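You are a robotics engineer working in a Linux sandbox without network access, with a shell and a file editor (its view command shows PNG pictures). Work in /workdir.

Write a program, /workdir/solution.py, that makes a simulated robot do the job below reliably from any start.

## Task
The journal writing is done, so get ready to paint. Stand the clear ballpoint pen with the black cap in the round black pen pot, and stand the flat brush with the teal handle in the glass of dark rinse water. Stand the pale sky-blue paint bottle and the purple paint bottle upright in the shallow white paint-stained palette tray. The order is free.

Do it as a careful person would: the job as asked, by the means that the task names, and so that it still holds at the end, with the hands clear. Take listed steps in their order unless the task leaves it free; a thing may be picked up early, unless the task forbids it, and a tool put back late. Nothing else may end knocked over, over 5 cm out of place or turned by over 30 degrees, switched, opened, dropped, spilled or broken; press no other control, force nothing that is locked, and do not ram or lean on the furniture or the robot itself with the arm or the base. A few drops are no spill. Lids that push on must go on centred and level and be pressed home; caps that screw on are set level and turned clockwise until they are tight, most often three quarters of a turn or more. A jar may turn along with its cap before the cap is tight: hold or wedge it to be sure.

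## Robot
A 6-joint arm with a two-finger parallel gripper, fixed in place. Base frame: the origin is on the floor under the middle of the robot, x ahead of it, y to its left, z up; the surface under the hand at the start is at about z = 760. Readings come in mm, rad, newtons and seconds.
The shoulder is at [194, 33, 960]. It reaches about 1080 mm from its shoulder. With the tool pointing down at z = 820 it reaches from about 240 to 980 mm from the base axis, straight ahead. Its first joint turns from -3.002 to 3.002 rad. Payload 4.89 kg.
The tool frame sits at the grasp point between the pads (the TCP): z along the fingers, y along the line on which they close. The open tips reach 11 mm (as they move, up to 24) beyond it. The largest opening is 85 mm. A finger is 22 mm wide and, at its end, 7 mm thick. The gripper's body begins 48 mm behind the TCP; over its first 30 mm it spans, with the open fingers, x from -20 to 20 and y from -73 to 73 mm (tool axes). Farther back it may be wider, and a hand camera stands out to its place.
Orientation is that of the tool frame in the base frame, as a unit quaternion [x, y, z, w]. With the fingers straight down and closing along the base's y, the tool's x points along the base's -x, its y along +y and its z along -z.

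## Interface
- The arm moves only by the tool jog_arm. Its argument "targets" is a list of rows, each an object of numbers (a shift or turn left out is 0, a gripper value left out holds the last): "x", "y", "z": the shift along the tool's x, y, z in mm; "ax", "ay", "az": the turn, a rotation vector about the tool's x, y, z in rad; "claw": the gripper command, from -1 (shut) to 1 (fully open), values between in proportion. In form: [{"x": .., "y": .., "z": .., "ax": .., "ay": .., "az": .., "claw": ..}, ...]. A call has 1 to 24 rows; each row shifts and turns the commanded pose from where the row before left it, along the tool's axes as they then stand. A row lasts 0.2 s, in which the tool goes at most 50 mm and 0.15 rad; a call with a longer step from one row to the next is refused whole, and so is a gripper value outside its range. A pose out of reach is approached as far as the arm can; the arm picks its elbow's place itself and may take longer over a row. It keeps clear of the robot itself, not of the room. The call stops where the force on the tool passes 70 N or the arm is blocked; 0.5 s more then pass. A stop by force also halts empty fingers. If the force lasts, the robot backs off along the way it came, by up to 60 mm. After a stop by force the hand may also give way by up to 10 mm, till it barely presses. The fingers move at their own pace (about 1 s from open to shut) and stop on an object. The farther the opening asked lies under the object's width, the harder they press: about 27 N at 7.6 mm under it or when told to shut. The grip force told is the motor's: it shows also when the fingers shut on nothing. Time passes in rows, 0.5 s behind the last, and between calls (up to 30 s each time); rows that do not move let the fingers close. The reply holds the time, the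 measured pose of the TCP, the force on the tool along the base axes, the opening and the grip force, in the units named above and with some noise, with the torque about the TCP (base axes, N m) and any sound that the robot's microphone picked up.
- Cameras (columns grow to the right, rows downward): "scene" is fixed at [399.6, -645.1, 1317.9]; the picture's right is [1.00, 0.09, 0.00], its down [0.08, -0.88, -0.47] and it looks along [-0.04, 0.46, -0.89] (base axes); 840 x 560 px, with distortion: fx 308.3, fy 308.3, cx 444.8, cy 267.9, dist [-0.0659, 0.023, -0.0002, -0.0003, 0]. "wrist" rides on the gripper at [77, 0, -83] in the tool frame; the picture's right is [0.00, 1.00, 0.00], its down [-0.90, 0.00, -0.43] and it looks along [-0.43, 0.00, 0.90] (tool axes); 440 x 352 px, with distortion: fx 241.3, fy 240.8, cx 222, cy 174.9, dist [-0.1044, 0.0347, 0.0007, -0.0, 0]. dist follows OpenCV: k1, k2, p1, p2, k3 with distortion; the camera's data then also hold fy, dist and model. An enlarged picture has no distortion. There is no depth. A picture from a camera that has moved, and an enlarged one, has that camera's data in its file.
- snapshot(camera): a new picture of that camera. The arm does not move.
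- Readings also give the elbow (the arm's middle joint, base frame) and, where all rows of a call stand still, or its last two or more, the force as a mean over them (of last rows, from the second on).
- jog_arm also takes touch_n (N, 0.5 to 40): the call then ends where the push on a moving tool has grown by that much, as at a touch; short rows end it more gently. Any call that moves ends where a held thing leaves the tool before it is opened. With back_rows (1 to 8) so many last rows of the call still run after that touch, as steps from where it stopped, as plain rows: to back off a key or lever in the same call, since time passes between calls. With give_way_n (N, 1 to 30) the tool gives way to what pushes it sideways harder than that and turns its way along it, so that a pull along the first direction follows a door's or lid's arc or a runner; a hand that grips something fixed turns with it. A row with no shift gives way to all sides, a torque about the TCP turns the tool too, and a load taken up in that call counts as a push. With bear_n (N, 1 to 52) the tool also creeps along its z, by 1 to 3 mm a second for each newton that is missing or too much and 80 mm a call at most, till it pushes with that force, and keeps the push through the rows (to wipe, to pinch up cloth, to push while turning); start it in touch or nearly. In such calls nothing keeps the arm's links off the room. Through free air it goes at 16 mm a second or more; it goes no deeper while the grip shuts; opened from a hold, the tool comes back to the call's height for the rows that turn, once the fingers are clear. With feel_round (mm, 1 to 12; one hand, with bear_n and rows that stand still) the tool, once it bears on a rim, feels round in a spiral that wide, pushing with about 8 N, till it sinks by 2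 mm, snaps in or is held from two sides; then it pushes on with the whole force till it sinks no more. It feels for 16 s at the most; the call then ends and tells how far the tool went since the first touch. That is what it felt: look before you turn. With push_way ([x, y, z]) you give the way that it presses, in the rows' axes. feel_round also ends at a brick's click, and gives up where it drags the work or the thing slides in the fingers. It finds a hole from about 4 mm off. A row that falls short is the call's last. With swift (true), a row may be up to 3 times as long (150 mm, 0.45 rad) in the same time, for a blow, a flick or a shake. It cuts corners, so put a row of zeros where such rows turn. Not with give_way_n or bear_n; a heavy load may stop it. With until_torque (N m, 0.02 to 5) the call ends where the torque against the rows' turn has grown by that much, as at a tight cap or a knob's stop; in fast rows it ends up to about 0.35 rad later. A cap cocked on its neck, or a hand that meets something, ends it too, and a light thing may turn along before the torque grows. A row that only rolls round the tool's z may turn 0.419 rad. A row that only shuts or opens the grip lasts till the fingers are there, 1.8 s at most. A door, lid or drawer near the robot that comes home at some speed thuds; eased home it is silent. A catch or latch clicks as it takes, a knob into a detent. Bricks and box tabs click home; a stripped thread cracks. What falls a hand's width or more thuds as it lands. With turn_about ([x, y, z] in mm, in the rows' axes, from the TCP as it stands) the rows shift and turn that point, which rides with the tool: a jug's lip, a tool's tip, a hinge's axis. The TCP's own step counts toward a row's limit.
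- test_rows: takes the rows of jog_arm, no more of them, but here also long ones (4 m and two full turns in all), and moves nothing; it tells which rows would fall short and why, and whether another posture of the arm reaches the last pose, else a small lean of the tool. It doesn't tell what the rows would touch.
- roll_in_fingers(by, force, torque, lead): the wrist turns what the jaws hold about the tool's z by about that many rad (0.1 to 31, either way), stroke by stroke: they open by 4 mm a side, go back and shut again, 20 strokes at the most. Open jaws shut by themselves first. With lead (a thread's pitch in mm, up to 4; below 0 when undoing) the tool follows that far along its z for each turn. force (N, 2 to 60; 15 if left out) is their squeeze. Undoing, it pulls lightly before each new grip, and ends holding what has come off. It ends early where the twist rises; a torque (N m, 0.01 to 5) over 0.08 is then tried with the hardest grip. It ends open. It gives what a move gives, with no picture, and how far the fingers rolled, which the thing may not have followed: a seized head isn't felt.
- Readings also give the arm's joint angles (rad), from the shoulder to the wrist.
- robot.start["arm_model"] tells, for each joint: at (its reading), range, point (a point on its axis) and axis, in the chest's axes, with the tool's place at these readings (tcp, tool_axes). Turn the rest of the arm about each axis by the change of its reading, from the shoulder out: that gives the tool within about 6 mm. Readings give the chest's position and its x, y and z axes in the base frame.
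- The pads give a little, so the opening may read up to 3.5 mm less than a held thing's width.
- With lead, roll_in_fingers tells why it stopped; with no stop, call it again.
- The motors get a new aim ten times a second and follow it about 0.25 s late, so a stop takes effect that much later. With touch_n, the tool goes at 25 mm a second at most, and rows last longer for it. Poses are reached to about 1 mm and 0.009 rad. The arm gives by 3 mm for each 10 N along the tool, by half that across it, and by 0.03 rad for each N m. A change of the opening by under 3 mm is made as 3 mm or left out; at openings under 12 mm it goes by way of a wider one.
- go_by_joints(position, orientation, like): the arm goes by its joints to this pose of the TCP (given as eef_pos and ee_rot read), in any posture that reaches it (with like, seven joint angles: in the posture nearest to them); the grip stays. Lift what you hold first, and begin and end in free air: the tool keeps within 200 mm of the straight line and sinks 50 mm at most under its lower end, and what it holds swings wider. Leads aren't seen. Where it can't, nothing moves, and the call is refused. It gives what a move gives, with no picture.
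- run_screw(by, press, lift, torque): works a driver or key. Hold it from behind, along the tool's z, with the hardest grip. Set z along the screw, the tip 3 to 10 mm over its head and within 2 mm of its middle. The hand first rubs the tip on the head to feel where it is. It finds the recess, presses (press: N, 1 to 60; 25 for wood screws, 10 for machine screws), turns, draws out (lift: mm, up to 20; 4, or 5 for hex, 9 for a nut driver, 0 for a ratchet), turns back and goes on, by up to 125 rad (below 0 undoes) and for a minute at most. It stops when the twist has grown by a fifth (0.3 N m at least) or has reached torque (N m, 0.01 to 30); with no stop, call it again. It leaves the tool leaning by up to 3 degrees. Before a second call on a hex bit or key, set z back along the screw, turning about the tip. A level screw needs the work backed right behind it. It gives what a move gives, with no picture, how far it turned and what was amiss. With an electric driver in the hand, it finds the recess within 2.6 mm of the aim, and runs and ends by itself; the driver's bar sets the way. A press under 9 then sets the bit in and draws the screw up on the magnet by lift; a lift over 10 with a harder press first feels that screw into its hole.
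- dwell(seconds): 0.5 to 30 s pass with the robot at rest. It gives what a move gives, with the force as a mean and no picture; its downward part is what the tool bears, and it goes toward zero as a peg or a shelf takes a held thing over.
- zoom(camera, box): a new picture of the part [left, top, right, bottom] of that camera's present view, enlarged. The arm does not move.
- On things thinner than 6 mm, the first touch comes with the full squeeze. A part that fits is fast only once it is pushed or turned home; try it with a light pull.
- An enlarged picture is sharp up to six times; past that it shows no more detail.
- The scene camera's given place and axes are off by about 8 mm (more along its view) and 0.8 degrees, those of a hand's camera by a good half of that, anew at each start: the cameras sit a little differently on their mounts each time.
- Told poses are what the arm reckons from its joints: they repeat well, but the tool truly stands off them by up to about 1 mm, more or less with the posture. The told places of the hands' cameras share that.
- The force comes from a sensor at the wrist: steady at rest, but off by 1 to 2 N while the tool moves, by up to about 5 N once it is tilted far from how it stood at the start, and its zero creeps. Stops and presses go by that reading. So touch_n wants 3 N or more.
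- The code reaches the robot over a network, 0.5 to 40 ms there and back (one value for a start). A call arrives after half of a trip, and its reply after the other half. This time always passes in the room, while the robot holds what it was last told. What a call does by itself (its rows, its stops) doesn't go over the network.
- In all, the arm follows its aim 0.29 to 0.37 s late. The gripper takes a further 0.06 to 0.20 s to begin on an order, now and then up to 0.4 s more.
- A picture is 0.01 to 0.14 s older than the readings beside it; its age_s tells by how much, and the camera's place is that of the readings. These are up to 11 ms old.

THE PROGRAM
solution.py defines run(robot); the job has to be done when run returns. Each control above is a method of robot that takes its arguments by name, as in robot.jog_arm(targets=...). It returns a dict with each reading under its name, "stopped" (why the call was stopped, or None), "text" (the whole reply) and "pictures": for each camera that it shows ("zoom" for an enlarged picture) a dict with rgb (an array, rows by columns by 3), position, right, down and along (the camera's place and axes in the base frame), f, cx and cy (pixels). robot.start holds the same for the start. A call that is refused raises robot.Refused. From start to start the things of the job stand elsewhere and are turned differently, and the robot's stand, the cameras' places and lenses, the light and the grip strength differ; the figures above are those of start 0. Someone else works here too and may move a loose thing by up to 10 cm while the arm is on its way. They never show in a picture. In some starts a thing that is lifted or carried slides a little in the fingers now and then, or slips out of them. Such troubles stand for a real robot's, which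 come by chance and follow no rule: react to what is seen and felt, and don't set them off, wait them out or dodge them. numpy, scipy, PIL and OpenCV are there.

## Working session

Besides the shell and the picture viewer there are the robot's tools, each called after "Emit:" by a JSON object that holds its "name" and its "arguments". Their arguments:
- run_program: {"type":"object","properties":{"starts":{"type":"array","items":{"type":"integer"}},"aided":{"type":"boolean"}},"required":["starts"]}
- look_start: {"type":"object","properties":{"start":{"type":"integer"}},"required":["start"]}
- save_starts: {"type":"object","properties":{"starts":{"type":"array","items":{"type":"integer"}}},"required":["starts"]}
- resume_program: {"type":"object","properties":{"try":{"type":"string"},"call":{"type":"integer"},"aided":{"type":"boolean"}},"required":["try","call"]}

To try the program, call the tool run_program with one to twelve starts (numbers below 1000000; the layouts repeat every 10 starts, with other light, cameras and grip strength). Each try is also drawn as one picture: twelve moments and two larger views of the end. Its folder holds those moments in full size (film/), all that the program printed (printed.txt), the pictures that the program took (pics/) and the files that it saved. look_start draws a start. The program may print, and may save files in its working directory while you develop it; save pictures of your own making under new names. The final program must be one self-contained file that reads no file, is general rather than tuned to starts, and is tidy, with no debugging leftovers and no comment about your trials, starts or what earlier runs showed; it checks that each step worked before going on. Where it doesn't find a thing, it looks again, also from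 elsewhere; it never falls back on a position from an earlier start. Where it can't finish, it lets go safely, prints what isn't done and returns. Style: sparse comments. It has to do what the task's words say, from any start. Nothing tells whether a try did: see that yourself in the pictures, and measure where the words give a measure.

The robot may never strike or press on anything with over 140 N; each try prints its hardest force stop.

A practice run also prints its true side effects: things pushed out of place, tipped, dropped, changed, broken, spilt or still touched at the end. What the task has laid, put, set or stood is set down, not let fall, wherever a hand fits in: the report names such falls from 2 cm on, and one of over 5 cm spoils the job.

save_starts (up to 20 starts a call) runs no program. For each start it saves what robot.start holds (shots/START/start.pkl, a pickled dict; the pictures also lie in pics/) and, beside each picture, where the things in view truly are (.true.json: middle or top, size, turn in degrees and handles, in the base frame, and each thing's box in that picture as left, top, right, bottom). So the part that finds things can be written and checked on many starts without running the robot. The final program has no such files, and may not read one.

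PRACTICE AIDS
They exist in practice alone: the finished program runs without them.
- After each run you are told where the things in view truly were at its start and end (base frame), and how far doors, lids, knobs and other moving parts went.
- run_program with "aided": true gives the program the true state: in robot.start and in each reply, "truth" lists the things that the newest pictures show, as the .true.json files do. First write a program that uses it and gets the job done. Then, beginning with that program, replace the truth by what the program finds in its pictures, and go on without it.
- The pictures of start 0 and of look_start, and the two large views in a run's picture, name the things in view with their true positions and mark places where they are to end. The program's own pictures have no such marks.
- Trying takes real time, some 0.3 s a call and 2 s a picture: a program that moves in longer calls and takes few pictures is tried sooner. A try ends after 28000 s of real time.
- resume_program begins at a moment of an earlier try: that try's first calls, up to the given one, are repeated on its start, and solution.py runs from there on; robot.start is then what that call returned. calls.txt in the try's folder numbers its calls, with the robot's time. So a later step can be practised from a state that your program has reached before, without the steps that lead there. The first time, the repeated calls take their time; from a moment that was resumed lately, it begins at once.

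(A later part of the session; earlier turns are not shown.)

```bash
cd /workdir/dev; cat view.py calib.py hold.py eyes.py
```

```text
from arm import *
import cv2


def hand_outline(width):
    """Balls (x, y, z, radius in tool axes) that cover what the hand hides from its camera."""
    h = width / 2
    end = TIP_REACH - 13 * (width / FULL_OPEN) ** 2.5
    pads = [(x, s * (h + 4), end - back, 6) for s in (-1, 1) for x in (-7, 0, 7) for back in range(3, 40, 5)]
    links = [(x, s * y, z, r) for s in (-1, 1) for x, y, z, r in (
        (5, h + 9, end - 42, 13), (5, h + 15, end - 52, 16), (5, 0.6 * h + 30, -50, 20), (5, 0.5 * h + 12, -55, 16))]
    return pads + links + [(3, y, -71, 27) for y in (-18, 0, 18)]


class View:
    """An undistorted picture of the hand camera, its colours as log brightness, redness and yellowness."""

    def __init__(self, picture, pose, width, load=()):
        pad = 24
        h, w = picture['rgb'].shape[:2]
        lens = np.array([[picture['f'], 0, picture['cx']], [0, picture.get('fy', picture['f']), picture['cy']], [0, 0, 1]])
        self.lens = lens + [[0, 0, pad], [0, 0, pad], [0, 0, 0]]
        u, v = cv2.initUndistortRectifyMap(lens, np.array(picture.get('dist', np.zeros(5)), float), None, self.lens,
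                                           (w + 2 * pad, h + 2 * pad), cv2.CV_32FC1)
        self.inside = (u > 0) & (u < w - 1) & (v > 0) & (v < h - 1)
        rgb = cv2.remap(picture['rgb'], u, v, cv2.INTER_CUBIC, borderMode=cv2.BORDER_REPLICATE)
        self.rgb = rgb
        r, g, b = np.log(cv2.GaussianBlur(rgb.astype(np.float32), (0, 0), 0.7) + 8).transpose(2, 0, 1)
        self.whole = np.dstack([(r + g + b) / 3, r - g, g - b])
        self.told = np.array([picture[k] for k in ('right', 'down', 'along')]), np.array(picture['position'])
        self.pose, self.hidden = pose, np.array([*hand_outline(width), *load])
        self.remount(np.zeros(6))

    def remount(self, mount):
        """Applies a correction (shift, turn) to the told place of the camera."""
        axes, position = self.told
        self.axes = Rot.from_rotvec(mount[3:]).as_matrix() @ axes
        self.position = position + mount[:3] @ axes
        h, w = self.inside.shape
        rays = self.rays(np.stack(np.meshgrid(np.arange(0, w, 4) + 1.5, np.arange(0, h, 4) + 1.5), -1)) @ self.axes
        balls = self.pose[0] + self.hidden[:, :3] @ self.pose[1].T - self.position
        clear = (rays @ balls.T < np.sqrt(np.maximum(np.sum(balls ** 2, 1) - self.hidden[:, 3] ** 2, 0))).all(-1)
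        self.free = self.inside & (cv2.resize(clear.astype(np.float32), (w, h)) > 0.8)
        self.colours = np.where(self.free[..., None], self.whole, np.float32('nan'))

    def rays(self, pixels):
        """Directions in the camera's axes."""
        return unit(np.concatenate([pixels, np.ones_like(pixels[..., :1])], -1) @ np.linalg.inv(self.lens).T)

    def project(self, points):
        q = (points - self.position).reshape(-1, 3).astype(np.float32) @ (self.lens @ self.axes).T.astype(np.float32)
        return (q[:, :2] / np.maximum(q[:, 2:], 1)).reshape(*points.shape[:-1], 2)

    def sample(self, points):
        """Colours at points in the room, channel first; NaN where out of sight."""
        pixels = self.project(points).reshape(len(points), -1, 2)
        colours = cv2.remap(self.colours, pixels, None, cv2.INTER_LINEAR, borderValue=(np.nan,) * 3)
        return np.moveaxis(colours, -1, 0).reshape(3, *points.shape[:-1])
from view import *
from scipy.optimize import least_squares


def ray_pass(origin_a, a, origin_b, b):
    """For pairs of rays: the angle by which they miss each other, and the point where they come nearest."""
    gap, normal = origin_b - origin_a, np.cross(a, b)
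    size = np.maximum(np.sum(normal ** 2, -1), 1e-6)
    s, t = (np.sum(np.cross(gap, v) * normal, -1) / size for v in (b, a))
    return np.sum(gap * unit(normal), -1) / np.maximum(np.hypot(s, t), 1), origin_a + s[:, None] * a


class Mount:
    """Works out how the hand camera truly sits from features that two pictures share."""
    SPREAD = np.array([4, 4, 4, 0.006, 0.006, 0.006])

    def __init__(self):
        self.correction = np.zeros(6)
        self.marks, self.pairs, self.points = [], [], []

    def add(self, view):
        image = cv2.normalize(view.whole[..., 0], None, 0, 255, cv2.NORM_MINMAX, cv2.CV_8U)
        mask = cv2.erode(view.free.astype(np.uint8), np.ones((13, 13)))
        keys, looks = cv2.SIFT_create(700, contrastThreshold=0.02).detectAndCompute(image, mask)
        if len(keys) < 10:
            return
        rays = view.rays(np.array([key.pt for key in keys]) - 0.25)
        axes, at = view.told
        for (old_axes, old_at), old_rays, old_looks in self.marks:
            matches = cv2.BFMatcher().knnMatch(looks, old_looks, k=2)
            found = [(m.queryIdx, m.trainIdx) for m, n in matches if m.distance < 0.8 * n.distance]
            i, j = np.array(found, int).reshape(-1, 2).T
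            a, b = rays[i] @ axes, old_rays[j] @ old_axes
            miss, point = ray_pass(at, a, old_at, b)
            good = (np.abs(miss) < 0.06) & (np.abs(point[:, 2] - DESK - 30) < 90) & (np.sum(a * b, 1) < 0.99)
            if good.sum() >= 5:
                picks = np.flatnonzero(good)[::1 + good.sum() // 40]
                self.pairs += [[(*axes, at, rays[i[k]]), (*old_axes, old_at, old_rays[j[k]])] for k in picks]
                self.points += list(point[picks])
        self.marks.append((view.told, rays, looks))

    def solve(self):
        if len(self.pairs) < 30:
            return
        sides = np.array(self.pairs).transpose(1, 0, 2, 3)

        def errors(scaled):
            shift, turn = np.split(scaled * self.SPREAD, 2)
            lines = [v for s in sides for v in (
                s[:, 3] + shift @ s[:, :3], np.einsum('ni,nij->nj', Rot.from_rotvec(-turn).apply(s[:, 4]), s[:, :3]))]
            return np.r_[0.5 * scaled, ray_pass(*lines)[0] / 0.003]

        self.correction = least_squares(errors, self.correction / self.SPREAD, loss='soft_l1').x * self.SPREAD
from find import *

# Radius against the distance from the tip, for each pair of edges that a stick shows.
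OUTLINES = {'brush': [((0, 19, 30, 41, 51, 61, 77, 90, 125), (9.2, 8.7, 8.1, 6.6, 4.7, 4.6, 5.1, 5.0, 4.2))],
            'pen': [((0, 8, 16), (0.5, 2.3, 4.25)), ((0, 8, 14), (0.5, 2.3, 1.5))]}


def rate_holds(view, edges, name, holds):
    """Ways for a stick to lie between the pads: swing, tool z at the pads, length to the tip, shift, skew and roll."""
    p, R = view.pose
    swing, level, grip, shift, skew, roll = holds.T
    camera, slope = R.T @ (view.position - p), np.tan(np.radians(np.linspace(-30, 10.5, 56)))[:, None]
    ahead = (camera[0] - (camera[2] - level) * slope) / np.maximum(np.cos(swing) - np.sin(swing) * slope, 1e-3)
    from_tip = grip - ahead

    def read(image, along, aside=0.0):
        points = np.stack([along * np.cos(swing), shift + skew * along + aside, level + along * np.sin(swing)], -1)
        return cv2.remap(image, view.project(p + points @ R.T), None, cv2.INTER_LINEAR)

    radii = [np.interp(from_tip, *outline) for outline in OUTLINES[name]]
    fit = np.mean([read(edges, ahead, s * (r - np.maximum(r - 5, 0) * roll ** 2)) for r in radii for s in (-1, 1)], 0) - 0.5
    if name == 'brush':
        c, end = (np.moveaxis(read(view.whole, along), -1, 0) for along in (ahead, grip - column(188, 192, 196, 204, 208, 212)))
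        fit += np.select([from_tip > 61, from_tip < 19], [teal(c), orange(c)], (1 - teal(c)) * (1 - orange(c)) / 2) - 0.5
        fit += 0.02 * (teal(end)[:3].sum(0) - teal(end)[3:].sum(0))
    return np.where(from_tip > 0, fit, 0).mean(0)


def find_hold(view, name, grip):
    """How a stick lies in the fingers, told from its width and its ends: its tip and its way back, in tool axes."""
    slope = np.moveaxis(cv2.blur(cv2.Sobel(view.whole, -1, 1, 0, ksize=1), (1, 9)), -1, 0)
    strength = np.sqrt(overlap(slope, slope))
    edges, found = (strength / (strength + 0.08)).astype(np.float32), []
    for swing in np.radians(range(-20, 101, 10)):
        hold, spread = np.array([swing, 20, grip, 0, 0, 0.3]), np.array([0.07, 2, 7, 1.2, 0.012, 0.3])
        for draw in np.random.default_rng(0).normal(size=(7, 250, 6)):
            holds = hold + draw * spread
            scores = rate_holds(view, edges, name, holds) - np.sum(((holds[:, 1:3] - [20, grip]) / [60, 140]) ** 2, 1)
            elite = np.argsort(-scores)[:25]
            hold, spread = holds[elite].mean(0), 0.3 * spread + 0.8 * holds[elite].std(0)
        found.append((scores[elite].mean(), *hold[:3]))
    _, swing, level, grip = max(found)
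    way = np.array([np.cos(swing), 0, np.sin(swing)])
    return level * UP + grip * way, -way
from hold import *
from calib import Mount

CAMERA = np.array([77.0, 0.0, -83.0])
SURE = {'tray': 0.8, 'glass': 0.62, 'pot': 0.62, 'brush': 0.8, 'pen': 0.85, 'blue': 0.7, 'purple': 0.7, 'pink': 0.7}
LIKELY = {'tray': 0.72, 'glass': 0.54, 'pot': 0.54, 'brush': 0.62, 'pen': 0.6, 'blue': 0.57, 'purple': 0.57}
RADII = {'glass': 39, 'pot': 41, 'blue': 17.5, 'purple': 17.5, 'pink': 17.5}


def apart(a, b):
    return np.linalg.norm(a[:2] - b[:2])


def upright(pose):
    return pose[4] > 1


def models_of(name):
    return [MODELS[key] for key in (name, 'lying ' + name) if key in MODELS]


class Eyes:
    """Finds things with the hand camera and keeps track of where they were last seen."""

    def __init__(self, robot, arm):
        self.robot, self.arm = robot, arm
        self.mount = Mount()
        self.known, self.leaning, self.overview = {}, {}, []

    def posts(self, without=None):
        posts = []
        for name, pose in self.known.items():
            if name == without or (self.arm.load and name == self.arm.load.name):
                continue
            u, w = heading(pose[3]), heading(pose[3] + TURN / 4)
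            if name == 'tray':
                rim = [a * u + s * 66 * w for s in (-1, 1) for a in range(-112, 113, 14)]
                rim += [s * 116 * u + a * w for s in (-1, 1) for a in range(-56, 57, 14)]
                posts += [(*(pose[:3] + at)[:2], 3, pose[2] + 1) for at in rim]
            elif name in RADII and upright(pose):
                posts.append((*pose[:2], RADII[name], pose[2] + (10.5 if name in PAINTS else 1)))
            elif name in PAINTS:
                posts += [(*(pose[:3] + a * u)[:2], 17.5, pose[2] + 18) for a in (-30, -10, 15, 40)]
        for pose in self.leaning.values():
            posts += [(x, y, 12, z + 8) for x, y, z in pose[:3] - column(25, 50, 75, 100) * axis_of(pose)]
        return posts

    def middle(self):
        """A place well within the desk."""
        return np.mean([pose[:2] for pose in self.known.values()] or [self.arm.p[:2]], 0)

    def shoot(self):
        self.arm.stay()
        picture = self.robot.snapshot(camera='wrist')['pictures']['wrist']
        view = View(picture, self.arm.measured(), self.arm.width, self.arm.load.balls if self.arm.load else ())
        if len(self.mount.marks) < 22 and not self.arm.load:
            self.mount.add(view)
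            self.mount.solve()
        view.remount(self.mount.correction)
        return view

    def look_at(self, spot, yaw=None, slant=0.0, distance=305.0):
        """A picture with the spot in its clear part, from straight above or as near to the slant as the arm allows."""
        load, posts = self.arm.load, self.posts()
        tilts = load.tilt + np.array([-0.4, -0.2, 0]) if load and load.name in PAINTS else np.radians(np.arange(-38, 45, 8))
        yaws, tilts, sides = grid(circle(24), tilts, (-0.3, 0.3) if load else (0,))
        R = tool_axes(yaws, tilts)
        sight = np.einsum('nij,nj->ni', R, unit(np.c_[np.full(len(R), -0.25), sides, np.ones(len(R))]))
        level = {tilt: self.arm.height_over(posts, tool_axes(0.0, tilt)) for tilt in set(tilts)}
        lowest = np.array([level[tilt] for tilt in tilts]) + (R @ CAMERA)[:, 2] - spot[2]
        stops = spot[:3] - R @ CAMERA + sight * (np.maximum(DESK + distance - spot[2], lowest) / sight[:, 2])[:, None]
        cost = 4 * np.abs(tilts + 0.245 - slant) + (0 if yaw is None else 1.5 * np.abs(wrap(yaws - yaw)))
        if load:
            cost += np.linalg.norm(stops[:, :2] - self.middle(), axis=1) / 120
        self.arm.go_best(stops[:, None], R, cost, posts, self.arm.width if load else FULL_OPEN)
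        return self.shoot()

    def sweep(self, shift=0.0):
        """Pictures of all that lies within reach."""
        views = []
        inner = [(az, 400, -0.05) for az in (-85, -45, -5, 35, 75)]
        outer = [(az, 770, 0.2) for az in (70, 42, 14, -14, -42, -70)]
        for az, radius, slant in inner + outer:
            az = np.radians(az) + shift
            spot = self.arm.chain.base * [1, 1, 0] + radius * heading(az) + DESK * UP
            try:
                views.append(self.look_at(spot, az, slant, 440))
            except Dropped:
                raise
            except Trouble:
                continue
        return views

    def begin(self):
        """Surveys the desk, then pictures its busiest part from all sides to settle the camera's mount."""
        self.overview = self.sweep()
        if not self.mount.points:
            return
        points = np.array(self.mount.points)
        crowd = (np.linalg.norm(points[:, None, :2] - points[:, :2], axis=-1) < 120).sum(1)
        spot = self.arm.easy_reach(np.r_[points[crowd.argmax(), :2], DESK])
        yaw = angles_of(self.arm.R)[0]
        for turn, slant in ((0, 0.3), (1.6, 0.0), (3.1, 0.3), (4.7, 0.0)):
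            self.look_at(spot, yaw + turn, slant, 280)
        for view in self.overview:
            view.remount(self.mount.correction)

    def sightings(self, name, view, middle=None, reach=None, most=1):
        if middle is None:
            reach = view.position[2] - DESK
            middle = view.position + 0.5 * reach * view.axes[2]
        found = [f for model in models_of(name) for f in model.search(view, middle, reach, most)]
        cups = [(*self.known[cup][:2], 30, DESK + 80) for cup in ('pot', 'glass') if cup in self.known and name == 'pen']
        # Seen from above, a pen that leans in a cup looks like one that lies across it.
        found = [f for f in found if clearance(f[1][:3] + column(0, 30, 60) * axis_of(f[1]), 0, cups) > 0]
        return sorted(found, key=lambda f: -f[0])

    def note_neighbours(self, view, spot):
        for name in RADII:
            for score, pose in MODELS[name].search(view, spot, 220):
                if score > SURE[name] + 0.05:
                    self.known[name] = pose

    def examine(self, name, spot):
        """Looks closely at a place, if need be again from other sides; returns the best (score, pose, view)."""
        best, yaw = (0.0, None, None), None
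        for slant in (0.0, 0.0, 0.3, -0.25):
            view = self.look_at(spot, yaw, slant)
            self.note_neighbours(view, spot)
            found = self.sightings(name, view, spot, 170)
            if not found or found[0][0] < 0.42:
                if yaw is not None:
                    break
            else:
                score, pose = found[0]
                centred, spot = apart(pose, spot) < 50, pose
                if not centred:
                    continue
                best = max(best, (score, pose, view), key=lambda b: b[0])
                if score > SURE[name]:
                    break
            yaw = angles_of(self.arm.R)[0] + 1.6
        return best

    def leads(self, name):
        """Ever wider guesses at where a thing is, as batches of places."""
        def ranked(views):
            found = [f for view in views for f in self.sightings(name, view, most=2)]
            return [pose for score, pose in sorted(found, key=lambda f: -f[0]) if score > 0.35]

        if name in self.known:
            last = self.known[name]
            yield [last]
            yaw = angles_of(self.arm.R)[0]
            yield ranked([self.look_at(self.arm.easy_reach(last), yaw + turn, 0, 450) for turn in (0, np.pi)])
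        else:
            yield ranked(self.overview)
        for shift in (0.25, 0.0):
            yield ranked(self.sweep(shift))

    def locate(self, name):
        """Finds a thing anew; returns its pose and the picture that shows it."""
        best = (0.0, None, None)
        for batch, places in enumerate(self.leads(name)):
            tried = []
            for place in places:
                if len(tried) < 4 and best[0] < SURE[name] and all(apart(place, other) > 45 for other in tried):
                    tried.append(place)
                    try:
                        best = max(best, self.examine(name, place), key=lambda b: b[0])
                    except Dropped:
                        raise
                    except Trouble:
                        continue
            expected = batch == 0 and name in self.known and best[0] and apart(best[1], places[0]) < 10
            if best[0] > (LIKELY if batch or expected else SURE)[name]:
                self.known[name] = best[1]
                return best[1:]
        self.known.pop(name, None)
        raise Trouble(f'the {name} was not found')

    def rate_again(self, name, rate):
        """From where the hand is: how well the thing shows where it was."""
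        offsets = np.pad(grid(range(-4, 5, 2), range(-4, 5, 2)).T, ((0, 0), (0, 3)))
        return rate(self.shoot(), self.known[name] + offsets).max()

    def follow_up(self, name, least):
        """From where the hand is: the thing's pose if it is still about where it was, else None."""
        pose = self.known[name]
        model = models_of(name)[name in PAINTS and not upright(pose)]
        score, now = model.refine(self.shoot(), pose)
        return now if score > least and apart(now, pose) < 14 else None
```

```bash
cd /workdir/dev; cat find.py
```

```text
from view import *

TURN = 2 * np.pi


def ramp(x, zero, one):
    return np.clip((x - zero) / (one - zero), 0, 1)


def band(x, low, high, soft):
    return ramp(x, low - soft, low) * ramp(x, high + soft, high)


def share(values, least=0.5):
    """Per candidate, the mean over the points in sight; it fades where too few of them are."""
    values = values.reshape(len(values), -1)
    seen = np.isfinite(values)
    return np.where(seen, values, 0).sum(1) / np.maximum(seen.sum(1), least * values.shape[1])


def gold(c):
    return ramp(c[2], 0.16, 0.36) * band(c[1], 0.15, 0.38, 0.1)


def sky_blue(c):
    return band(c[1], -0.24, -0.06, 0.08) * band(c[2], -0.25, -0.06, 0.06) * ramp(c[0], 3.7, 4.2)


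def purple(c):
    return ramp(-c[2], 0.14, 0.3) * band(c[1] / np.maximum(-c[2], 0.1), 0.45, 1.15, 0.3)


def pink(c):
    return ramp(c[1], 0.3, 0.55) * ramp(c[1] / np.maximum(-c[2], 0.1), 1.1, 1.5) * ramp(-c[2], 0.1, 0.2)


def teal(c):
    return ramp(c[1], 0.04, -0.12) * band(c[2], -0.04, 0.2, 0.07)


def orange(c):
    return ramp(c[1], 0.26, 0.38) * ramp(c[2], 0.15, 0.35)


def grey(c):
    return band(c[1], 0.0, 0.14, 0.1) * band(c[2], -0.16, 0.02, 0.12)


def overlap(a, b):
    """The product of two colour differences, hue weighing more than brightness."""
    return a[0] * b[0] + 9 * (a[1] * b[1] + a[2] * b[2])


def unlike(a, b):
    return np.sqrt(overlap(a - b, a - b))


def ridge(middle, left, right):
    """How far a colour stands out the same way from both its neighbours."""
    return np.sqrt(np.maximum(overlap(middle - left, middle - right), 0))


def axis_of(poses):
    yaw, pitch = poses[..., 3], poses[..., 4]
    return np.stack([np.cos(yaw) * np.cos(pitch), np.sin(yaw) * np.cos(pitch), np.sin(pitch)], -1)


class Probe:
    """Samples a view around candidate poses (x, y, z, yaw, pitch): along the axis, across it and toward the camera."""

    def __init__(self, view, poses, flat=False):
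        self.view, self.origin = view, poses[:, None, :3]
        axis = axis_of(poses)
        self.sight = unit(view.position - poses[:, :3])
        across = unit(np.cross(UP if flat else self.sight + 1e-4, axis))
        self.frame = np.stack([axis, across, np.cross(axis, across)], 1)

    def __call__(self, along, across=0.0, out=0.0):
        local = np.stack(np.broadcast_arrays(along, across, out), -1)
        points = self.origin + local.reshape(-1, 3) @ self.frame
        return self.view.sample(points).reshape(3, -1, *local.shape[:-1])

    def around(self, along, radius, angles):
        return self(along, radius * np.sin(angles), radius * np.cos(angles))


def circle(n):
    return (np.arange(n) + 0.5) * TURN / n


def column(*values):
    return np.array(values, float)[:, None]


FRONT = np.radians([-50, -25, 0, 25, 50])


def rate_standing(view, poses, paint):
    """A bottle upright, placed by the middle of its cap: sticker in a gold ring, gold side, coloured shoulder."""
    at = Probe(view, poses)
    top, side = ramp(at.sight[:, 2], 0.25, 0.7), ramp(at.sight[:, 2], 1.0, 0.85)
    sticker = at.around(10.5, column(3, 7.5), circle(8))
    ring = at.around(10.5, 11.8, circle(16))
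    rim = share(ramp(ring[2] - share(sticker[2], 0.1)[:, None], 0.08, 0.35) * ramp(ring[2], 0.0, 0.15))
    cap = share(gold(at.around(column(-7, 0, 7), 13.5, FRONT)))
    shoulder = share(paint(at.around(column(-13.5, -17, -21), column(14.5, 16.5, 17.5), FRONT)))
    colour = (top * share(paint(sticker)) + side * shoulder) / (top + side)
    return np.sqrt(colour * (top * rim ** 2 + side * cap) / (top + side))


def rate_lying(view, poses, paint):
    at = Probe(view, poses)
    cap = share(gold(at.around(column(38, 45, 52), 13.5, FRONT)))
    shoulder = share(paint(at.around(column(31, 27, 23), column(14.5, 16.5, 17.5), FRONT)))
    foot = share(paint(at.around(column(-38.5, -42), 17.5, FRONT)))
    along, sides = column(-35, -20, -5, 10, 22), np.array([-1, 1])
    outside = at(along, 22 * sides)
    outline = share(ramp(unlike(at(along, 14 * sides), outside), 0.1, 0.5) * (1 - paint(outside)))
    return (cap * shoulder * (0.2 + 0.8 * foot) * outline) ** 0.4


def rate_brush(view, poses):
    at = Probe(view, poses)
    along = np.linspace(-94, 35, 12)
    middle = at(along[:, None], np.array([-1.2, 1.2]))
    redder = np.fmin(at(along, -9)[1], at(along, 9)[1])[..., None] - middle[1]
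    handle = share(teal(middle) * ramp(redder, 0.0, 0.3))
    collar = share(teal(at(np.array([28, 32, 36]))))
    metal = at(np.array([43, 48, 56, 66]))
    ferrule = share((1 - teal(metal)) * ramp(metal[2], 0.25, 0.12))
    bristles = share(orange(at(column(84, 90, 96), np.array([-2, 2]))))
    end = 1 - share(teal(at(np.array([-104, -110, -118]))))
    return np.sqrt(handle * ferrule * end) * (0.65 + 0.15 * collar + 0.2 * bristles)


def veil(ground, opacity, brightness):
    """The change of colour that a grey, partly opaque thing brings to its ground."""
    return opacity * np.stack([brightness - ground[0], 0.75 * (0.05 - ground[1]), 0.85 * (-0.07 - ground[2])])


def rate_barrel(at):
    """A clear tube round a darker ink core, against whatever lies beside it and in somewhat more or less light."""
    across = np.arange(-6, 7, 2)
    opacity, brightness = np.array([[0.85, 0.65, 0.4, 0.1], [4.24, 4.38, 4.52, 4.45]])[:, np.abs(across) // 2]
    c = at(column(*range(-40, 54, 10)), np.r_[-9.5, across, 9.5])
    left, right = c[..., :1], c[..., -1:]
    ground = left + (right - left) * ramp(across, -4, 4)
    seen, wanted = c[..., 1:-1] - ground, veil(ground, opacity, brightness)
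    for shape, limits in ((opacity, (-0.12, 0.12)), (np.exp(-across ** 2 / 4), (-0.3, -0.05))):
        wanted[0] += shape * np.clip(share((seen[0] - wanted[0]) * shape, 0.1) / np.mean(shape ** 2), *limits)[:, None, None]
    size = overlap(seen, seen) + overlap(wanted, wanted) + 0.1 * unlike(left, right) ** 2
    match = (2 * overlap(seen, wanted).mean(-1) + 0.004) / (size.mean(-1) + 0.006)
    return share(ramp(match, 0.3, 0.92), 0.7)


def rate_cap(at):
    """Black across most of its width, even where it gleams."""
    along = np.array([-86, -78, -70, -64, -59])
    cap = at(along[:, None], np.array([-3.5, -1.2, 1.2, 3.5]))
    darkest, _, third, _ = np.moveaxis(np.sort(cap[0], -1), -1, 0)
    beside = np.fmin(at(along, -10)[0], at(along, 10)[0])
    black = ramp(darkest, 4.05, 3.6) * ramp(beside - darkest, -0.2, 0.15) * ramp(np.hypot(*cap[1:].mean(-1)), 0.4, 0.27)
    return share(black * (0.3 + 0.7 * ramp(third, 4.25, 3.85)))


def rate_pen(view, poses):
    at = Probe(view, poses)
    joints = share(ramp(at(np.array([-53, 54]))[0] - at(np.array([-59, 61]))[0], 0.0, 0.45))
    along = np.array([-112, -103, 80, 90])
    ends = 1 - share(ramp(ridge(at(along), at(along, -7.5), at(along, 7.5)), 0.15, 0.4), 1)
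    return (rate_barrel(at) * rate_cap(at) * ends) ** 0.7 * (0.7 + 0.3 * joints)


def rate_leaning_pen(view, poses):
    at = Probe(view, poses)
    return rate_barrel(at) * np.sqrt(rate_cap(at))


def rate_leaning_brush(view, poses):
    at = Probe(view, poses)
    along = np.linspace(-92, 25, 12)
    middle = at(along)
    handle = share(teal(middle) * ramp(np.fmax(at(along, -9)[1], at(along, 9)[1]) - middle[1], 0.0, 0.2))
    return handle * (1 - 0.7 * share(teal(at(np.array([-112, -120, -128])))))


def rim_line(view, poses, radius, gap):
    """Colours on a level circle and just beside it, as the camera sees it: inner, on, outer."""
    turn = circle(24)
    out = np.stack([np.cos(turn), np.sin(turn), 0 * turn], -1)
    points = poses[:, None, :3] + radius * out
    aside = unit(np.cross(np.cross(UP, out), view.position - points))
    return [view.sample(points + k * gap * aside) for k in (-1, 0, 1)]


def dull(c):
    return ramp(c[2], 0.16, 0.06) * band(c[0], 3.1, 4.15, 0.35) * band(c[1], 0, 0.2, 0.08)


def stained(c):
    return ramp(np.abs(c[1] - 0.07), 0.06, 0.18) * ramp(c[2], 0.08, 0.0)


def rate_pot(view, poses):
    at = Probe(view, poses)
    inner, rim, outer = rim_line(view, poses, 39, 4.5)
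    line = ramp(unlike(rim, outer), 0.08, 0.5) * (0.4 + 0.6 * ramp(ridge(rim, inner, outer), 0.05, 0.3))
    line = share(line * ramp(rim[0], 4.6, 4.2) * band(rim[1], 0, 0.25, 0.1), 0.7)
    floor = at.around(-90, column(10, 22, 31), circle(8))
    even = ramp(np.abs(floor[0] - share(floor[0], 0.1)[:, None, None]), 0.6, 0.25)
    return line * np.sqrt(share(dull(floor) * even))


def rate_glass(view, poses):
    at = Probe(view, poses)
    water = at.around(-30, column(10, 22, 30), circle(12))[0]
    shore = at.around(-30, 36, circle(12))[0]
    black = share(np.maximum(ramp(water, 3.3, 2.8), 0.6 * ramp(water, 4.7, 5.0)), 0.7)
    edge = share(ramp(shore - water[:, -1], 0.15, 0.8), 0.7)
    inner, rim, outer = rim_line(view, poses, 37.5, 3.5)
    line = share(ramp(unlike(rim, outer), 0.05, 0.5), 0.7)
    return black * np.sqrt(edge * line)


def rate_flanks(view, poses, radius, depths):
    """A dark upright vessel seen from close beside it: both its edges stand out."""
    at = Probe(view, poses)
    edge = radius / np.sqrt(max(1 - (radius / np.linalg.norm((view.position - poses[:, :3].mean(0))[:2])) ** 2, 0.3))
    sides = []
    for s in (-1, 1):
        inner, outer = (at(-column(*depths), s * (edge + np.array(by))).mean(-1) for by in ((-3, -5, -7, -9), (4, 6, 8)))
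        sides.append(share(ramp(unlike(inner, outer), 0.1, 0.4) * ramp(inner[0], 4.4, 4.1)))
    return np.sqrt(sides[0] * sides[1])


def rate_tray(view, poses):
    at = Probe(view, poses, flat=True)
    ends, sides = np.linspace(-50, 50, 6), np.linspace(-100, 100, 9)
    edges = []
    for s in (-1, 1):
        for inner, outer in ((at(s * 113, ends), at(s * 121, ends)), (at(sides, s * 63), at(sides, s * 71))):
            edges.append(share(ramp(unlike(inner, outer), 0.12, 0.6) * grey(inner), 0.3))
    edges = np.sort(edges, 0)
    floor = at(np.linspace(-95, 95, 9)[:, None], np.array([-48, 48]), -13)
    pale = share(grey(floor) * ramp(floor[0], 3.6, 4.1) * ramp(floor[2], 0.02, -0.03), 0.3)
    stains = share(stained(at(np.linspace(-70, 70, 12)[:, None], np.linspace(-28, 28, 5), -13)), 0.3)
    return (0.1 * edges[0] + 0.3 * edges[1:].sum(0)) * np.sqrt(pale * ramp(stains, -0.04, 0.15))


def blur(x, along, across=None):
    return cv2.blur(np.nan_to_num(x), (across or along, along))


def flanks(c, cells):
    return np.roll(c, cells, -1), np.roll(c, -cells, -1)


def tray_hint(c):
    return blur(grey(c) * ramp(c[0], 3.6, 4.1) + stained(c), 33, 19) * ramp(blur(stained(c), 21, 9), 0, 0.15)


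def brush_hint(c):
    return blur(teal(c) * ramp(np.fmin(*flanks(c[1], 3)) - c[1], 0, 0.3), 41, 1)


def pen_hint(c):
    ground = sum(flanks(c, 3)) / 2
    seen, wanted = c - ground, veil(ground, 0.8, 4.2)
    return blur(2 * overlap(seen, wanted) / (overlap(seen, seen) + overlap(wanted, wanted) + 0.01), 33, 1)


class Model:
    """How to find one kind of thing: a quick hint over a plane through one of its parts, then a rating of poses."""

    def __init__(self, rate, height, hint, step, seeds, turns=0, part=0.0):
        self.rate, self.height, self.hint, self.step = rate, DESK + height, hint, step
        self.seeds, self.turns, self.part = seeds, turns, part

    def guesses(self, view, middle, reach):
        span = np.arange(-reach, reach + 1, self.step, dtype=np.float32)
        poses, hints = [], []
        for yaw in circle(self.turns or 1) / 2:
            plane = np.r_[middle[:2], self.height] + span[:, None, None] * heading(yaw) + span[:, None] * heading(yaw + TURN / 4)
            hint = np.nan_to_num(self.hint(view.sample(plane if self.turns else plane + self.part * UP))).ravel()
            hint[(span[:, None] ** 2 + span ** 2).ravel() > reach ** 2] = 0
            keep = np.flatnonzero(hint > 0.15)
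            for angles in [(yaw, 0), (yaw + np.pi, 0)] if self.turns else [(0, TURN / 4)]:
                poses.append(np.c_[plane.reshape(-1, 3)[keep], np.tile(angles, (len(keep), 1))])
                hints.append(hint[keep])
        poses = np.concatenate(poses)[np.argsort(-np.concatenate(hints))[:self.seeds]]
        poses[:, :2] -= self.part * axis_of(poses)[:, :2]
        return poses

    def search(self, view, middle, reach, most=1):
        """The best distinct (score, pose) within reach of a place."""
        poses = self.guesses(view, middle, reach)
        scores = self.rate(view, poses) if len(poses) else []
        found = []
        while len(found) < most + 2 and len(poses) and scores.max() > 0.1:
            start = poses[scores.argmax()]
            found.append(self.refine(view, start))
            other = (np.linalg.norm(poses[:, :2] - start[:2], axis=1) > 25) | (np.cos(poses[:, 3] - start[3]) < -0.9)
            poses, scores = poses[other], scores[other]
        return sorted(found, key=lambda f: -f[0])[:most]

    def refine(self, view, pose):
        spread = np.array([2.5 * self.step, self.step, 3 / self.turns] if self.turns else [self.step, self.step, 0])
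        for draw in np.random.default_rng(0).normal(size=(7, 150, 3)):
            u = heading(pose[3])
            steps = np.r_[draw, -draw] * spread
            poses = pose + steps @ [[u[0], u[1], 0, 0, 0], [-u[1], u[0], 0, 0, 0], [0, 0, 0, 1, 0]]
            scores = self.rate(view, poses)
            elite = np.argsort(-scores)[:30]
            pose = poses[elite].mean(0)
            spread = 0.3 * spread + 0.8 * steps[elite].std(0)
        return float(scores[elite].mean()), pose


def standing_bottle(paint):
    return Model(lambda view, poses: rate_standing(view, poses, paint), 91.5,
                 lambda c: np.sqrt((blur(gold(c), 9) + 0.1) * ramp(blur(paint(c), 13), 0, 0.15)), 3, 3000)


def lying_bottle(paint):
    return Model(lambda view, poses: rate_lying(view, poses, paint), 20,
                 lambda c: np.sqrt(blur(paint(c), 3, 5) * blur(ramp(c[2], 0.25, 0.4), 11, 5)), 4, 6000, 18, 27)


PAINTS = {'blue': sky_blue, 'purple': purple, 'pink': pink}
MODELS = {
    'tray': Model(rate_tray, 17, tray_hint, 7, 8000, 30),
    'glass': Model(rate_glass, 80, lambda c: blur(ramp(c[0], 3.3, 2.8), 13), 4, 5000, part=-30),
    'pot': Model(rate_pot, 97, lambda c: blur(dull(c), 15) - 0.3, 3, 15000, part=-90),
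    'brush': Model(rate_brush, 6, brush_hint, 3, 2000, 45, -30),
    'pen': Model(rate_pen, 8, pen_hint, 3, 12000, 60),
    **{name: standing_bottle(paint) for name, paint in PAINTS.items()},
    **{'lying ' + name: lying_bottle(paint) for name, paint in PAINTS.items()},
}
```

```bash
cd /workdir/dev; cat harness.py build.py; cat p_drop.py p_drop2.py p_scatter.py; cat mc.py; cat rv.py pv.py; ls ../runs | tail -30
```

```text
"""Development harness: logs what the program does, and keeps its pictures."""
import numpy as np, pickle, cv2, time, traceback
def install(ns):
    f=open('log.txt','w'); t0=time.time(); S={'n':0,'data':[]}
    def say(*a): print(*a,file=f,flush=True)
    def fmt(v):
        if isinstance(v,np.ndarray): return str((np.r_[v[:3].round(1),np.degrees(v[3:]).round(1)] if v.shape==(5,) else v.round(1)).tolist()) if v.size<7 else '..'
        if isinstance(v,(tuple,list)): return '('+' '.join(fmt(x) for x in v[:4])+')'
        if isinstance(v,(float,np.floating)): return f'{v:.2f}'
        if isinstance(v,(str,int,bool,np.bool_,type(None))): return str(v)
        return '_'
    def trace(cls,name,pre=False):
        g=getattr(cls,name)
        def h(self,*a,**k):
            if pre: say('>>',name,fmt(a))
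            try: r=g(self,*a,**k)
            except Exception as e: say('  !!',name,fmt(a),repr(e)); raise
            say('  ',name,fmt(a),'->',fmt(r)); return r
        setattr(cls,name,h)
    A,E,J=ns['Arm'],ns['Eyes'],ns['Job']
    for n in ('examine','locate'): trace(E,n)
    for n in ('pick','stand_bottle','stand_stick','is_home','put_back','lay_in_tray','set_anew'): trace(J,n,True)
    g=A.follow
    def follow(self,poses,width=None,**o):
        try: return g(self,poses,width,**o)
        finally:
            r=self.reply
            if len(poses)>1 or width is not None or r['stopped']:
                say(f"      t={r['t']:.1f} p={np.round(r['eef_pos'],1).tolist()} a={np.degrees(ns['angles_of'](self.R)[:2]).round().tolist()} w={r['width']} g={r['gripper_force']} F={r['contact_force']} {(r['stopped'] or '').replace('the force on the tool changed by as much as was asked','TOUCH').split('; the commanded')[0]} {r.get('sound','')}")
            if 'truth' in r: S['truth']=r['truth']
    A.follow=follow
    gs=E.shoot
    def shoot(self):
        v=gs(self); S['n']+=1; say(f"      #{S['n']-1} real {time.time()-t0:.0f}s",self.mount.correction[:3].round(1) if len(self.mount.marks)<23 and S['n']<24 else '')
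        S['data'].append(dict(rgb=cv2.imencode('.png',v.rgb)[1],lens=v.lens,axes=v.axes,position=v.position,free=np.packbits(v.free),pose=v.pose,told=v.told,width=self.arm.width,load=self.arm.load and tuple(self.arm.load),note=S.get('note'),truth=S.get('truth'))); return v
    E.shoot=shoot
    gr=ns['Model'].refine
    gf=E.follow_up
    def fu(self,name,least,*a):
        out=[]
        def refine(m,v,p): r=gr(m,v,p); out.append(r); return r
        ns['Model'].refine=refine
        try: r=gf(self,name,least,*a)
        finally: ns['Model'].refine=gr
        say('   follow_up',name,fmt(out[-1]) if out else '','ok' if r is not None else 'LOST'); return r
    E.follow_up=fu
    trace(E,'rate_again')
    gfh=ns['find_hold']
    def fh(v,n,g): r=gfh(v,n,g); say('   hold',n,round(g),r[0].round(),round(np.degrees(np.arctan2(-r[1][2],-r[1][0])))); return r
    ns['find_hold']=fh
    for n,st in list(ns['STICKS'].items()):
        def rl(v,p,g=st.rate_leaning):
            r=g(v,p); S['lean']=S.get('lean',[])[-2:]+[r]
            say('   leaning',round(float(r.max()),2),'with last',round(float(np.minimum(r,S['lean'][-2]).max()),2) if len(S['lean'])>1 and len(r)==len(S['lean'][-2]) else ''); return r
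        ns['STICKS'][n]=st._replace(rate_leaning=rl)
    S['say']=say
    return S
def go(ns,run,robot,opts):
    S=install(ns)
    if opts:
        import importlib; importlib.import_module(opts[0]).patch(ns,S,robot,*opts[1:])
    try: run(robot)
    finally: pickle.dump(S['data'],open('views.pkl','wb'))
"""build.py [dev] : writes /workdir/solution.py from the modules."""
import re,sys
head='''"""Stands the pen in the pen pot, the brush in the rinse glass, and the sky-blue and purple bottles in the tray.

Lengths are in mm and angles in rad. A thing's pose is (x, y, z, yaw, pitch) in the base frame.
"""
import itertools
from collections import namedtuple

import cv2
import numpy as np
from scipy.optimize import least_squares
from scipy.spatial.transform import Rotation as Rot
'''
parts=[]
for m in ('kin','arm','view','calib','find','hold','eyes','job'):
    s=open(f'/workdir/dev/{m}.py').read()
    s='\n'.join(l for l in s.split('\n') if not re.match(r'(import|from) ',l))
    if len(sys.argv)<2: s=s.replace("        self.rgb = rgb\n","")
    parts.append(s.strip('\n'))
text=head+'\n'+'\n\n\n'.join(parts)+'\n'
if len(sys.argv)>1:
    text+='''

_run=run
def run(robot):
    import sys; sys.path.insert(0,'/workdir/dev')
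    import harness
    harness.go(globals(),_run,robot,%r)
'''%(sys.argv[2:],)
open('/workdir/solution.py','w').write(text)
print(len(text.split('\n')),'lines')
"""Practice only: lets the load fall at a random point of its way, to exercise the recovery."""
import numpy as np
def patch(ns,S,robot,chance='0.7',salt='0'):
    rng=np.random.default_rng(int(abs(np.sum(robot.start['pictures']['scene']['position']))*10)+int(robot.start['pictures']['scene']['rgb'].sum())+int(salt))
    plan={n:int(rng.integers(4,44)) for n in ('blue','purple','brush','pen') if rng.random()<float(chance)}
    S['say']('PLAN',plan)
    A=ns['Arm']; g=A.follow
    def follow(self,poses,width=None,**o):
        n=self.load and self.load.name
        if n in plan and not o and width is None and len(poses)>1:
            if plan[n]<len(poses):
                k=plan.pop(n); load,self.load=self.load,None; w=self.width
                if k>3: g(self,poses[:k-3])
                g(self,poses[max(k-3,0):k+1],w+30)
                S['say']('FORCED DROP',n,self.p.round())
                self.load=load
                return g(self,[(self.p,self.R)],0)
            plan[n]-=len(poses)
        return g(self,poses,width,**o)
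    A.follow=follow
"""Practice only: lets each load fall right over its home."""
import numpy as np
def patch(ns,S,robot,*a):
    rng=np.random.default_rng(int(abs(robot.start['pictures']['wrist']['f'])*1000))
    plan={'blue':float(rng.uniform(30,110)),'purple':float(rng.uniform(30,110)),'brush':float(rng.uniform(-5,45)),'pen':float(rng.uniform(-5,45))}
    S['say']('PLAN',plan)
    A=ns['Arm']; g=A.shift
    def shift(self,to,step=25.0,**o):
        n=self.load and self.load.name
        if n in plan and o.get('touch_n') and step==5:
            h=plan.pop(n); load,self.load=self.load,None
            if n in ('blue','purple'): g(self,to+(h-28)*ns['UP'])
            else: g(self,to+(h-15)*ns['UP'],5)
            self.stay(self.width+30); S['say']('FORCED DROP',n,round(h))
            g(self,self.p-50*self.R[:,2])
            raise ns['Dropped'](f'the {n} was let go')
        return g(self,to,step,**o)
    A.shift=shift
"""Practice only (aided): lays the things about on the desk and pictures them there."""
import numpy as np
def patch(ns,S,robot,rounds='4'):
    g=type('G',(),ns); UP=g.UP; heading=ns['heading']; Trouble=ns['Trouble']; T={}
    rng=np.random.default_rng(int(robot.start['pictures']['scene']['rgb'].sum()))
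    def digest(truth):
        by={}
        for t in truth: by.setdefault(t['name'],[]).append(t)
        C=lambda t:np.array(t.get('centre',t.get('top')),float); out={}
        if 'ballpoint pen' in by and 'pen cap' in by:
            c=C(by['ballpoint pen'][0]); u=c-C(by['pen cap'][0]); out['pen']=np.r_[c,np.arctan2(u[1],u[0]),np.arcsin(u[2]/np.linalg.norm(u))]
        if 'flat brush' in by: t=by['flat brush'][0]; out['brush']=np.r_[C(t),np.radians(t['yaw']),0]
        for k,n,z in (('pot','pen pot',857),('glass','rinse glass',840)):
            if n in by: out[k]=np.r_[C(by[n][0])[:2],z,0,np.pi/2]
        for t in by.get('palette tray',[]):
            if 'top' in t: out['tray']=np.r_[C(t)[:2],777,np.radians(t['yaw']),0]
        for k in ('blue','purple','pink'):
            if k+' paint flip lid' in by and 'paint bottle' in by:
                lid=C(by[k+' paint flip lid'][0]); c=min((C(t) for t in by['paint bottle']),key=lambda c:abs(np.linalg.norm(c-lid)-52)); u=lid-c
                if abs(np.linalg.norm(u)-52)<3: out[k]=np.r_[c[:2],c[2]+44.5,0,np.pi/2] if u[2]>45 else np.r_[c,np.arctan2(u[1],u[0]),np.arcsin(u[2]/np.linalg.norm(u))]
        return out
    E=ns['Eyes']; shoot=E.shoot
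    class R2:
        def __getattr__(s,k): return getattr(robot,k)
        def snapshot(s,**k):
            r=robot.snapshot(**k); T.update(digest(r['truth'])); return r
    def sh(self):
        self.robot=R2(); v=shoot(self); S['data'][-1]['truth']={k:p.copy() for k,p in T.items()}; self.known.update({k:np.r_[p[:4],p[4] if p[4]>1 else 0] for k,p in T.items()}); return v
    E.shoot=sh
    E.locate=lambda self,name:(self.known[name],None)
    E.follow_up=lambda self,name,least:(S.update(note=('close',name)),self.shoot(),self.known[name])[2]
    def work(job):
        arm,eyes=job.arm,job.eyes
        S['note']=('survey',None); eyes.begin()
        for k in ('blue','purple','pen'):
            if k not in T: print('no truth',k); return
        T0=dict(T); A=np.array([T0[k][:2] for k in ('purple','pen','tray','glass','pot','brush','pot','brush')])
        bottle=rng.choice(['blue','purple'],p=[.6,.4]); bottles=['blue'] if bottle=='blue' else ['blue','purple']
        def spot(name):
            L=ns['SHAPES'][name].length
            for _ in range(500):
                m=rng.random(); yaw=rng.random()*2*np.pi
                if m<.2: c=T[rng.choice(['pot','glass'])][:2]+rng.uniform(50,120)*heading(rng.random()*7)[:2]
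                elif m<.33: c=T['tray'][:2]+rng.normal(size=2)*25
                else: c=rng.dirichlet([.35]*len(A))@A+rng.normal(size=2)*30
                pts=np.r_[c,790]+np.linspace(-L/2,L/2,9)[:,None]*heading(yaw)
                others=[(*(T[k][:3]+s*heading(T[k][3]))[:2],8,900) for k in ('pen','brush') if k!=name for s in range(-90,91,30)]
                from scipy.spatial import Delaunay
                if ns['clearance'](pts,10 if L>100 else 30,[p for p in eyes.posts(name) if p[3]>785]+others)>4 and Delaunay(A).find_simplex(c+.12*(A.mean(0)-c))>=0: return np.r_[c,768],yaw
        for r in range(int(rounds)):
            names=['pen','brush']+bottles
            for name in names:
                if name in bottles and r%2 or T[name][2]<740: continue
                try:
                    job.pick(name); p,R=arm.load.origin; taken=eyes.known[name]; a=ns['angles_of'](R); up=taken[4]>1
                    for _ in range(12):
                        c,yaw=spot(name); turn=yaw-taken[3]
                        R1=ns['tool_axes'](yaw if up else a[0]+turn,a[1]-1.0 if up else a[1]); off=ns['Rot'].from_rotvec(turn*UP).apply(p-taken[:3])*[1,1,0]
                        there=c+(0 if up else off)+(50 if up else 20)*UP
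                        try: arm.go_best((there+ns['column'](110,0)*UP)[None],R1[None],0,eyes.posts(),arm.width+20)
                        except ns['Dropped']: raise
                        except Trouble: continue
                        arm.shift(there-15*UP,5,touch_n=4); arm.shift(arm.p+3*UP); job.release(arm.width+22); eyes.known[name]=np.r_[c,yaw,0]; break
                    else: job.put_back()
                except Trouble as t: S['say']('scatter',t)
                S['note']=('look',name)
                try: eyes.look_at(eyes.known[name]+np.r_[rng.normal(size=2)*20,0,0,0],rng.random()*7)
                except Trouble as t: S['say']('look',t)
            for name in names:
                if T[name][2]<740: continue
                try:
                    S['note']=('look',name); eyes.look_at(T[name]+np.r_[rng.normal(size=2)*25,0,0,0],rng.random()*7,rng.choice([0,0,.3,-.25]))
                    if name=='pen': S['note']=('far',name); eyes.look_at(T[name]+np.r_[rng.normal(size=2)*70,0,0,0],rng.random()*7,0,450)
                except Trouble as t: S['say']('look',t)
        job.undone=[]
    ns['Job'].work=work
import sys; sys.path.insert(0,'/workdir/dev')
from job import *
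import json,glob,pickle
class Fake:
    Refused=KeyError
    def __init__(s,k): s.start=pickle.load(open(f'/workdir/shots/{k}/start.pkl','rb'))
    def test_rows(s,targets): return {}
def layout(k):
    d=json.load(open(sorted(glob.glob(f'/workdir/shots/{k}/**/*scene*.true.json',recursive=True))[0]))['things']
    g=lambda n:[t for t in d if t['name']==n]
    P=lambda t,z,p:np.r_[t.get('centre',t.get('top'))[:2],z,np.radians(t['yaw']),p]
    b=g('paint bottle'); K=dict(tray=P(g('palette tray')[0],777,0),glass=P(g('rinse glass')[0],840,TURN/4),pot=P(g('pen pot')[0],857,TURN/4),
      blue=P(b[0],851.5,TURN/4),purple=P(b[1],851.5,TURN/4),brush=P(g('flat brush')[0],766,0),pen=P(g('ballpoint pen')[0],768,0))
    K['pink']=2*K['purple']-K['blue']; return K
def sample(job,K,name,rng):
    home=K[HOMES[name]]
    while True:
        s=rng.random()**0.7; c=K[name][:2]*(1-s)+home[:2]*s+rng.normal(size=2)*45
        pose=np.r_[c,780 if name in PAINTS else 766,rng.random()*TURN,0]
        L,r=SHAPES[name][:2]; pts=pose[:3]+np.linspace(-L/2+r,L/2-r,9)[:,None]*heading(pose[3])
        posts=job.eyes.posts(without=name)
        if name in STICKS: posts=[p for p in posts if p[3]>790 or True]
        if clearance(pts,17 if name in PAINTS else 4,[(x,y,rr,t+30) for x,y,rr,t in posts])>0: return pose
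if __name__=='__main__':
    rng=np.random.default_rng(0)
    for name in HOMES:
        res=[]
        for k in range(10):
            job=Job(Fake(k)); K=layout(k); job.eyes.known=dict(K)
            t=K['tray']
            if name!='blue': job.eyes.known['blue']=np.r_[t[:2]+38*heading(t[3])[:2],852,0,TURN/4]
            if name in STICKS: job.eyes.known['purple']=np.r_[t[:2]-38*heading(t[3])[:2],852,0,TURN/4]
            for _ in range(40):
                pose=sample(job,K,name,rng); row=[]
                for f in [job.grasps]+([job.rough_grasps] if hasattr(job,'rough_grasps') else []):
                    stops,R,cost,op=f(name,pose)
                    row.append(np.isfinite(job.arm.merits(stops,R,job.eyes.posts(without=name),op,7)).any())
                res.append([row[0],any(row)])
        print(name,np.mean(res,0))
"""Rebuild Views from a run's views.pkl."""
import sys; sys.path.insert(0,'/workdir/dev')
import pickle,cv2,numpy as np,functools
from eyes import *
@functools.lru_cache(4)
def run(r): return pickle.load(open(f'/workdir/runs/{r}/views.pkl','rb'))
def rv(r,i,free=True):
    d=run(r)[i]; v=View.__new__(View); v.rgb=rgb=cv2.imdecode(d['rgb'],1)
    r_, g, b = np.log(cv2.GaussianBlur(rgb.astype(np.float32), (0, 0), 0.7) + 8).transpose(2, 0, 1)
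    v.whole = np.dstack([(r_ + g + b) / 3, r_ - g, g - b]); v.lens,v.axes,v.position=d['lens'],d['axes'],d['position']
    v.free=np.unpackbits(d['free'])[:rgb.shape[0]*rgb.shape[1]].reshape(rgb.shape[:2]).astype(bool)
    v.colours=np.where(v.free[...,None],v.whole,np.float32('nan')) if free else v.whole
    if 'pose' in d: v.pose=d['pose']
    v.extra=d
    return v
import sys,pickle,cv2,numpy as np
d=pickle.load(open(f'/workdir/runs/{sys.argv[1]}/views.pkl','rb'))
ims=[]
for i in map(int,sys.argv[2:]):
    im=cv2.imdecode(d[i]['rgb'],1)[...,::-1]
    im=np.ascontiguousarray((255*(im/255.)**0.7).astype(np.uint8))
    cv2.putText(im,f'#{i}',(5,20),0,0.6,(0,255,255),2); ims.append(im)
n=min(3,len(ims))
while len(ims)%n: ims.append(0*ims[0])
cv2.imwrite('/tmp/m.png',np.vstack([np.hstack(ims[i:i+n]) for i in range(0,len(ims),n)]))
029_start254
029_start258
029_start277
029_start279
029_start282
029_start283
029_start299
030_start233
030_start239
030_start300
030_start301
031_start233
031_start302
031_start304
032_start246
032_start305
032_start306
032_start307
032_start308
032_start309
033_start310
033_start311
033_start312
033_start313
033_start314
033_start315
033_start316
033_start317
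033_start318
033_start319
```

```bash
cd /workdir/dev; python build.py dev; for s in 310 314 315 319; do echo == $s; cat ../runs/033_start$s/printed.txt | head -30; done
```

```text
1265 lines
== 310
there is no way for the arm
there is no way for the arm
there is no way for the arm
there is no way for the arm
there is no way for the arm
there is no way for the arm
there is no way for the arm
there is no way for the arm
there is no way for the arm
there is no way for the arm
there is no way for the arm
there is no way for the arm
there is no way for the arm
there is no way for the arm
there is no way for the arm
Not done: the brush is not standing in the glass.
== 314
the purple slipped out of the fingers; looking for it
there is no way for the arm
there is no way for the arm
there is no way for the arm
there is no way for the arm
the brush slipped out of the fingers; looking for it
the brush has shifted in the fingers
there is no way for the arm
there is no way for the arm
there is no way for the arm
there is no way for the arm
there is no way for the arm
there is no way for the arm
there is no way for the arm
there is no way for the arm
there is no way for the arm
there is no way for the arm
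Not done: the purple bottle is not standing in the tray.
== 315
the purple slipped out of the fingers; looking for it
the purple slipped out of the fingers; looking for it
the brush has shifted in the fingers
the hand could not get at the brush
there is no way for the arm
the hand could not get at the brush
there is no way for the arm
there is no way for the arm
there is no way for the arm
the hand could not get at the brush
the hand could not get at the brush
the hand could not get at the brush
there is no way for the arm
the hand could not get at the brush
there is no way for the arm
there is no way for the arm
there is no way for the arm
Not done: the brush is not standing in the glass.
== 319
the blue would not go into the tray
Done: the pen, the brush and both bottles are in their places.
```

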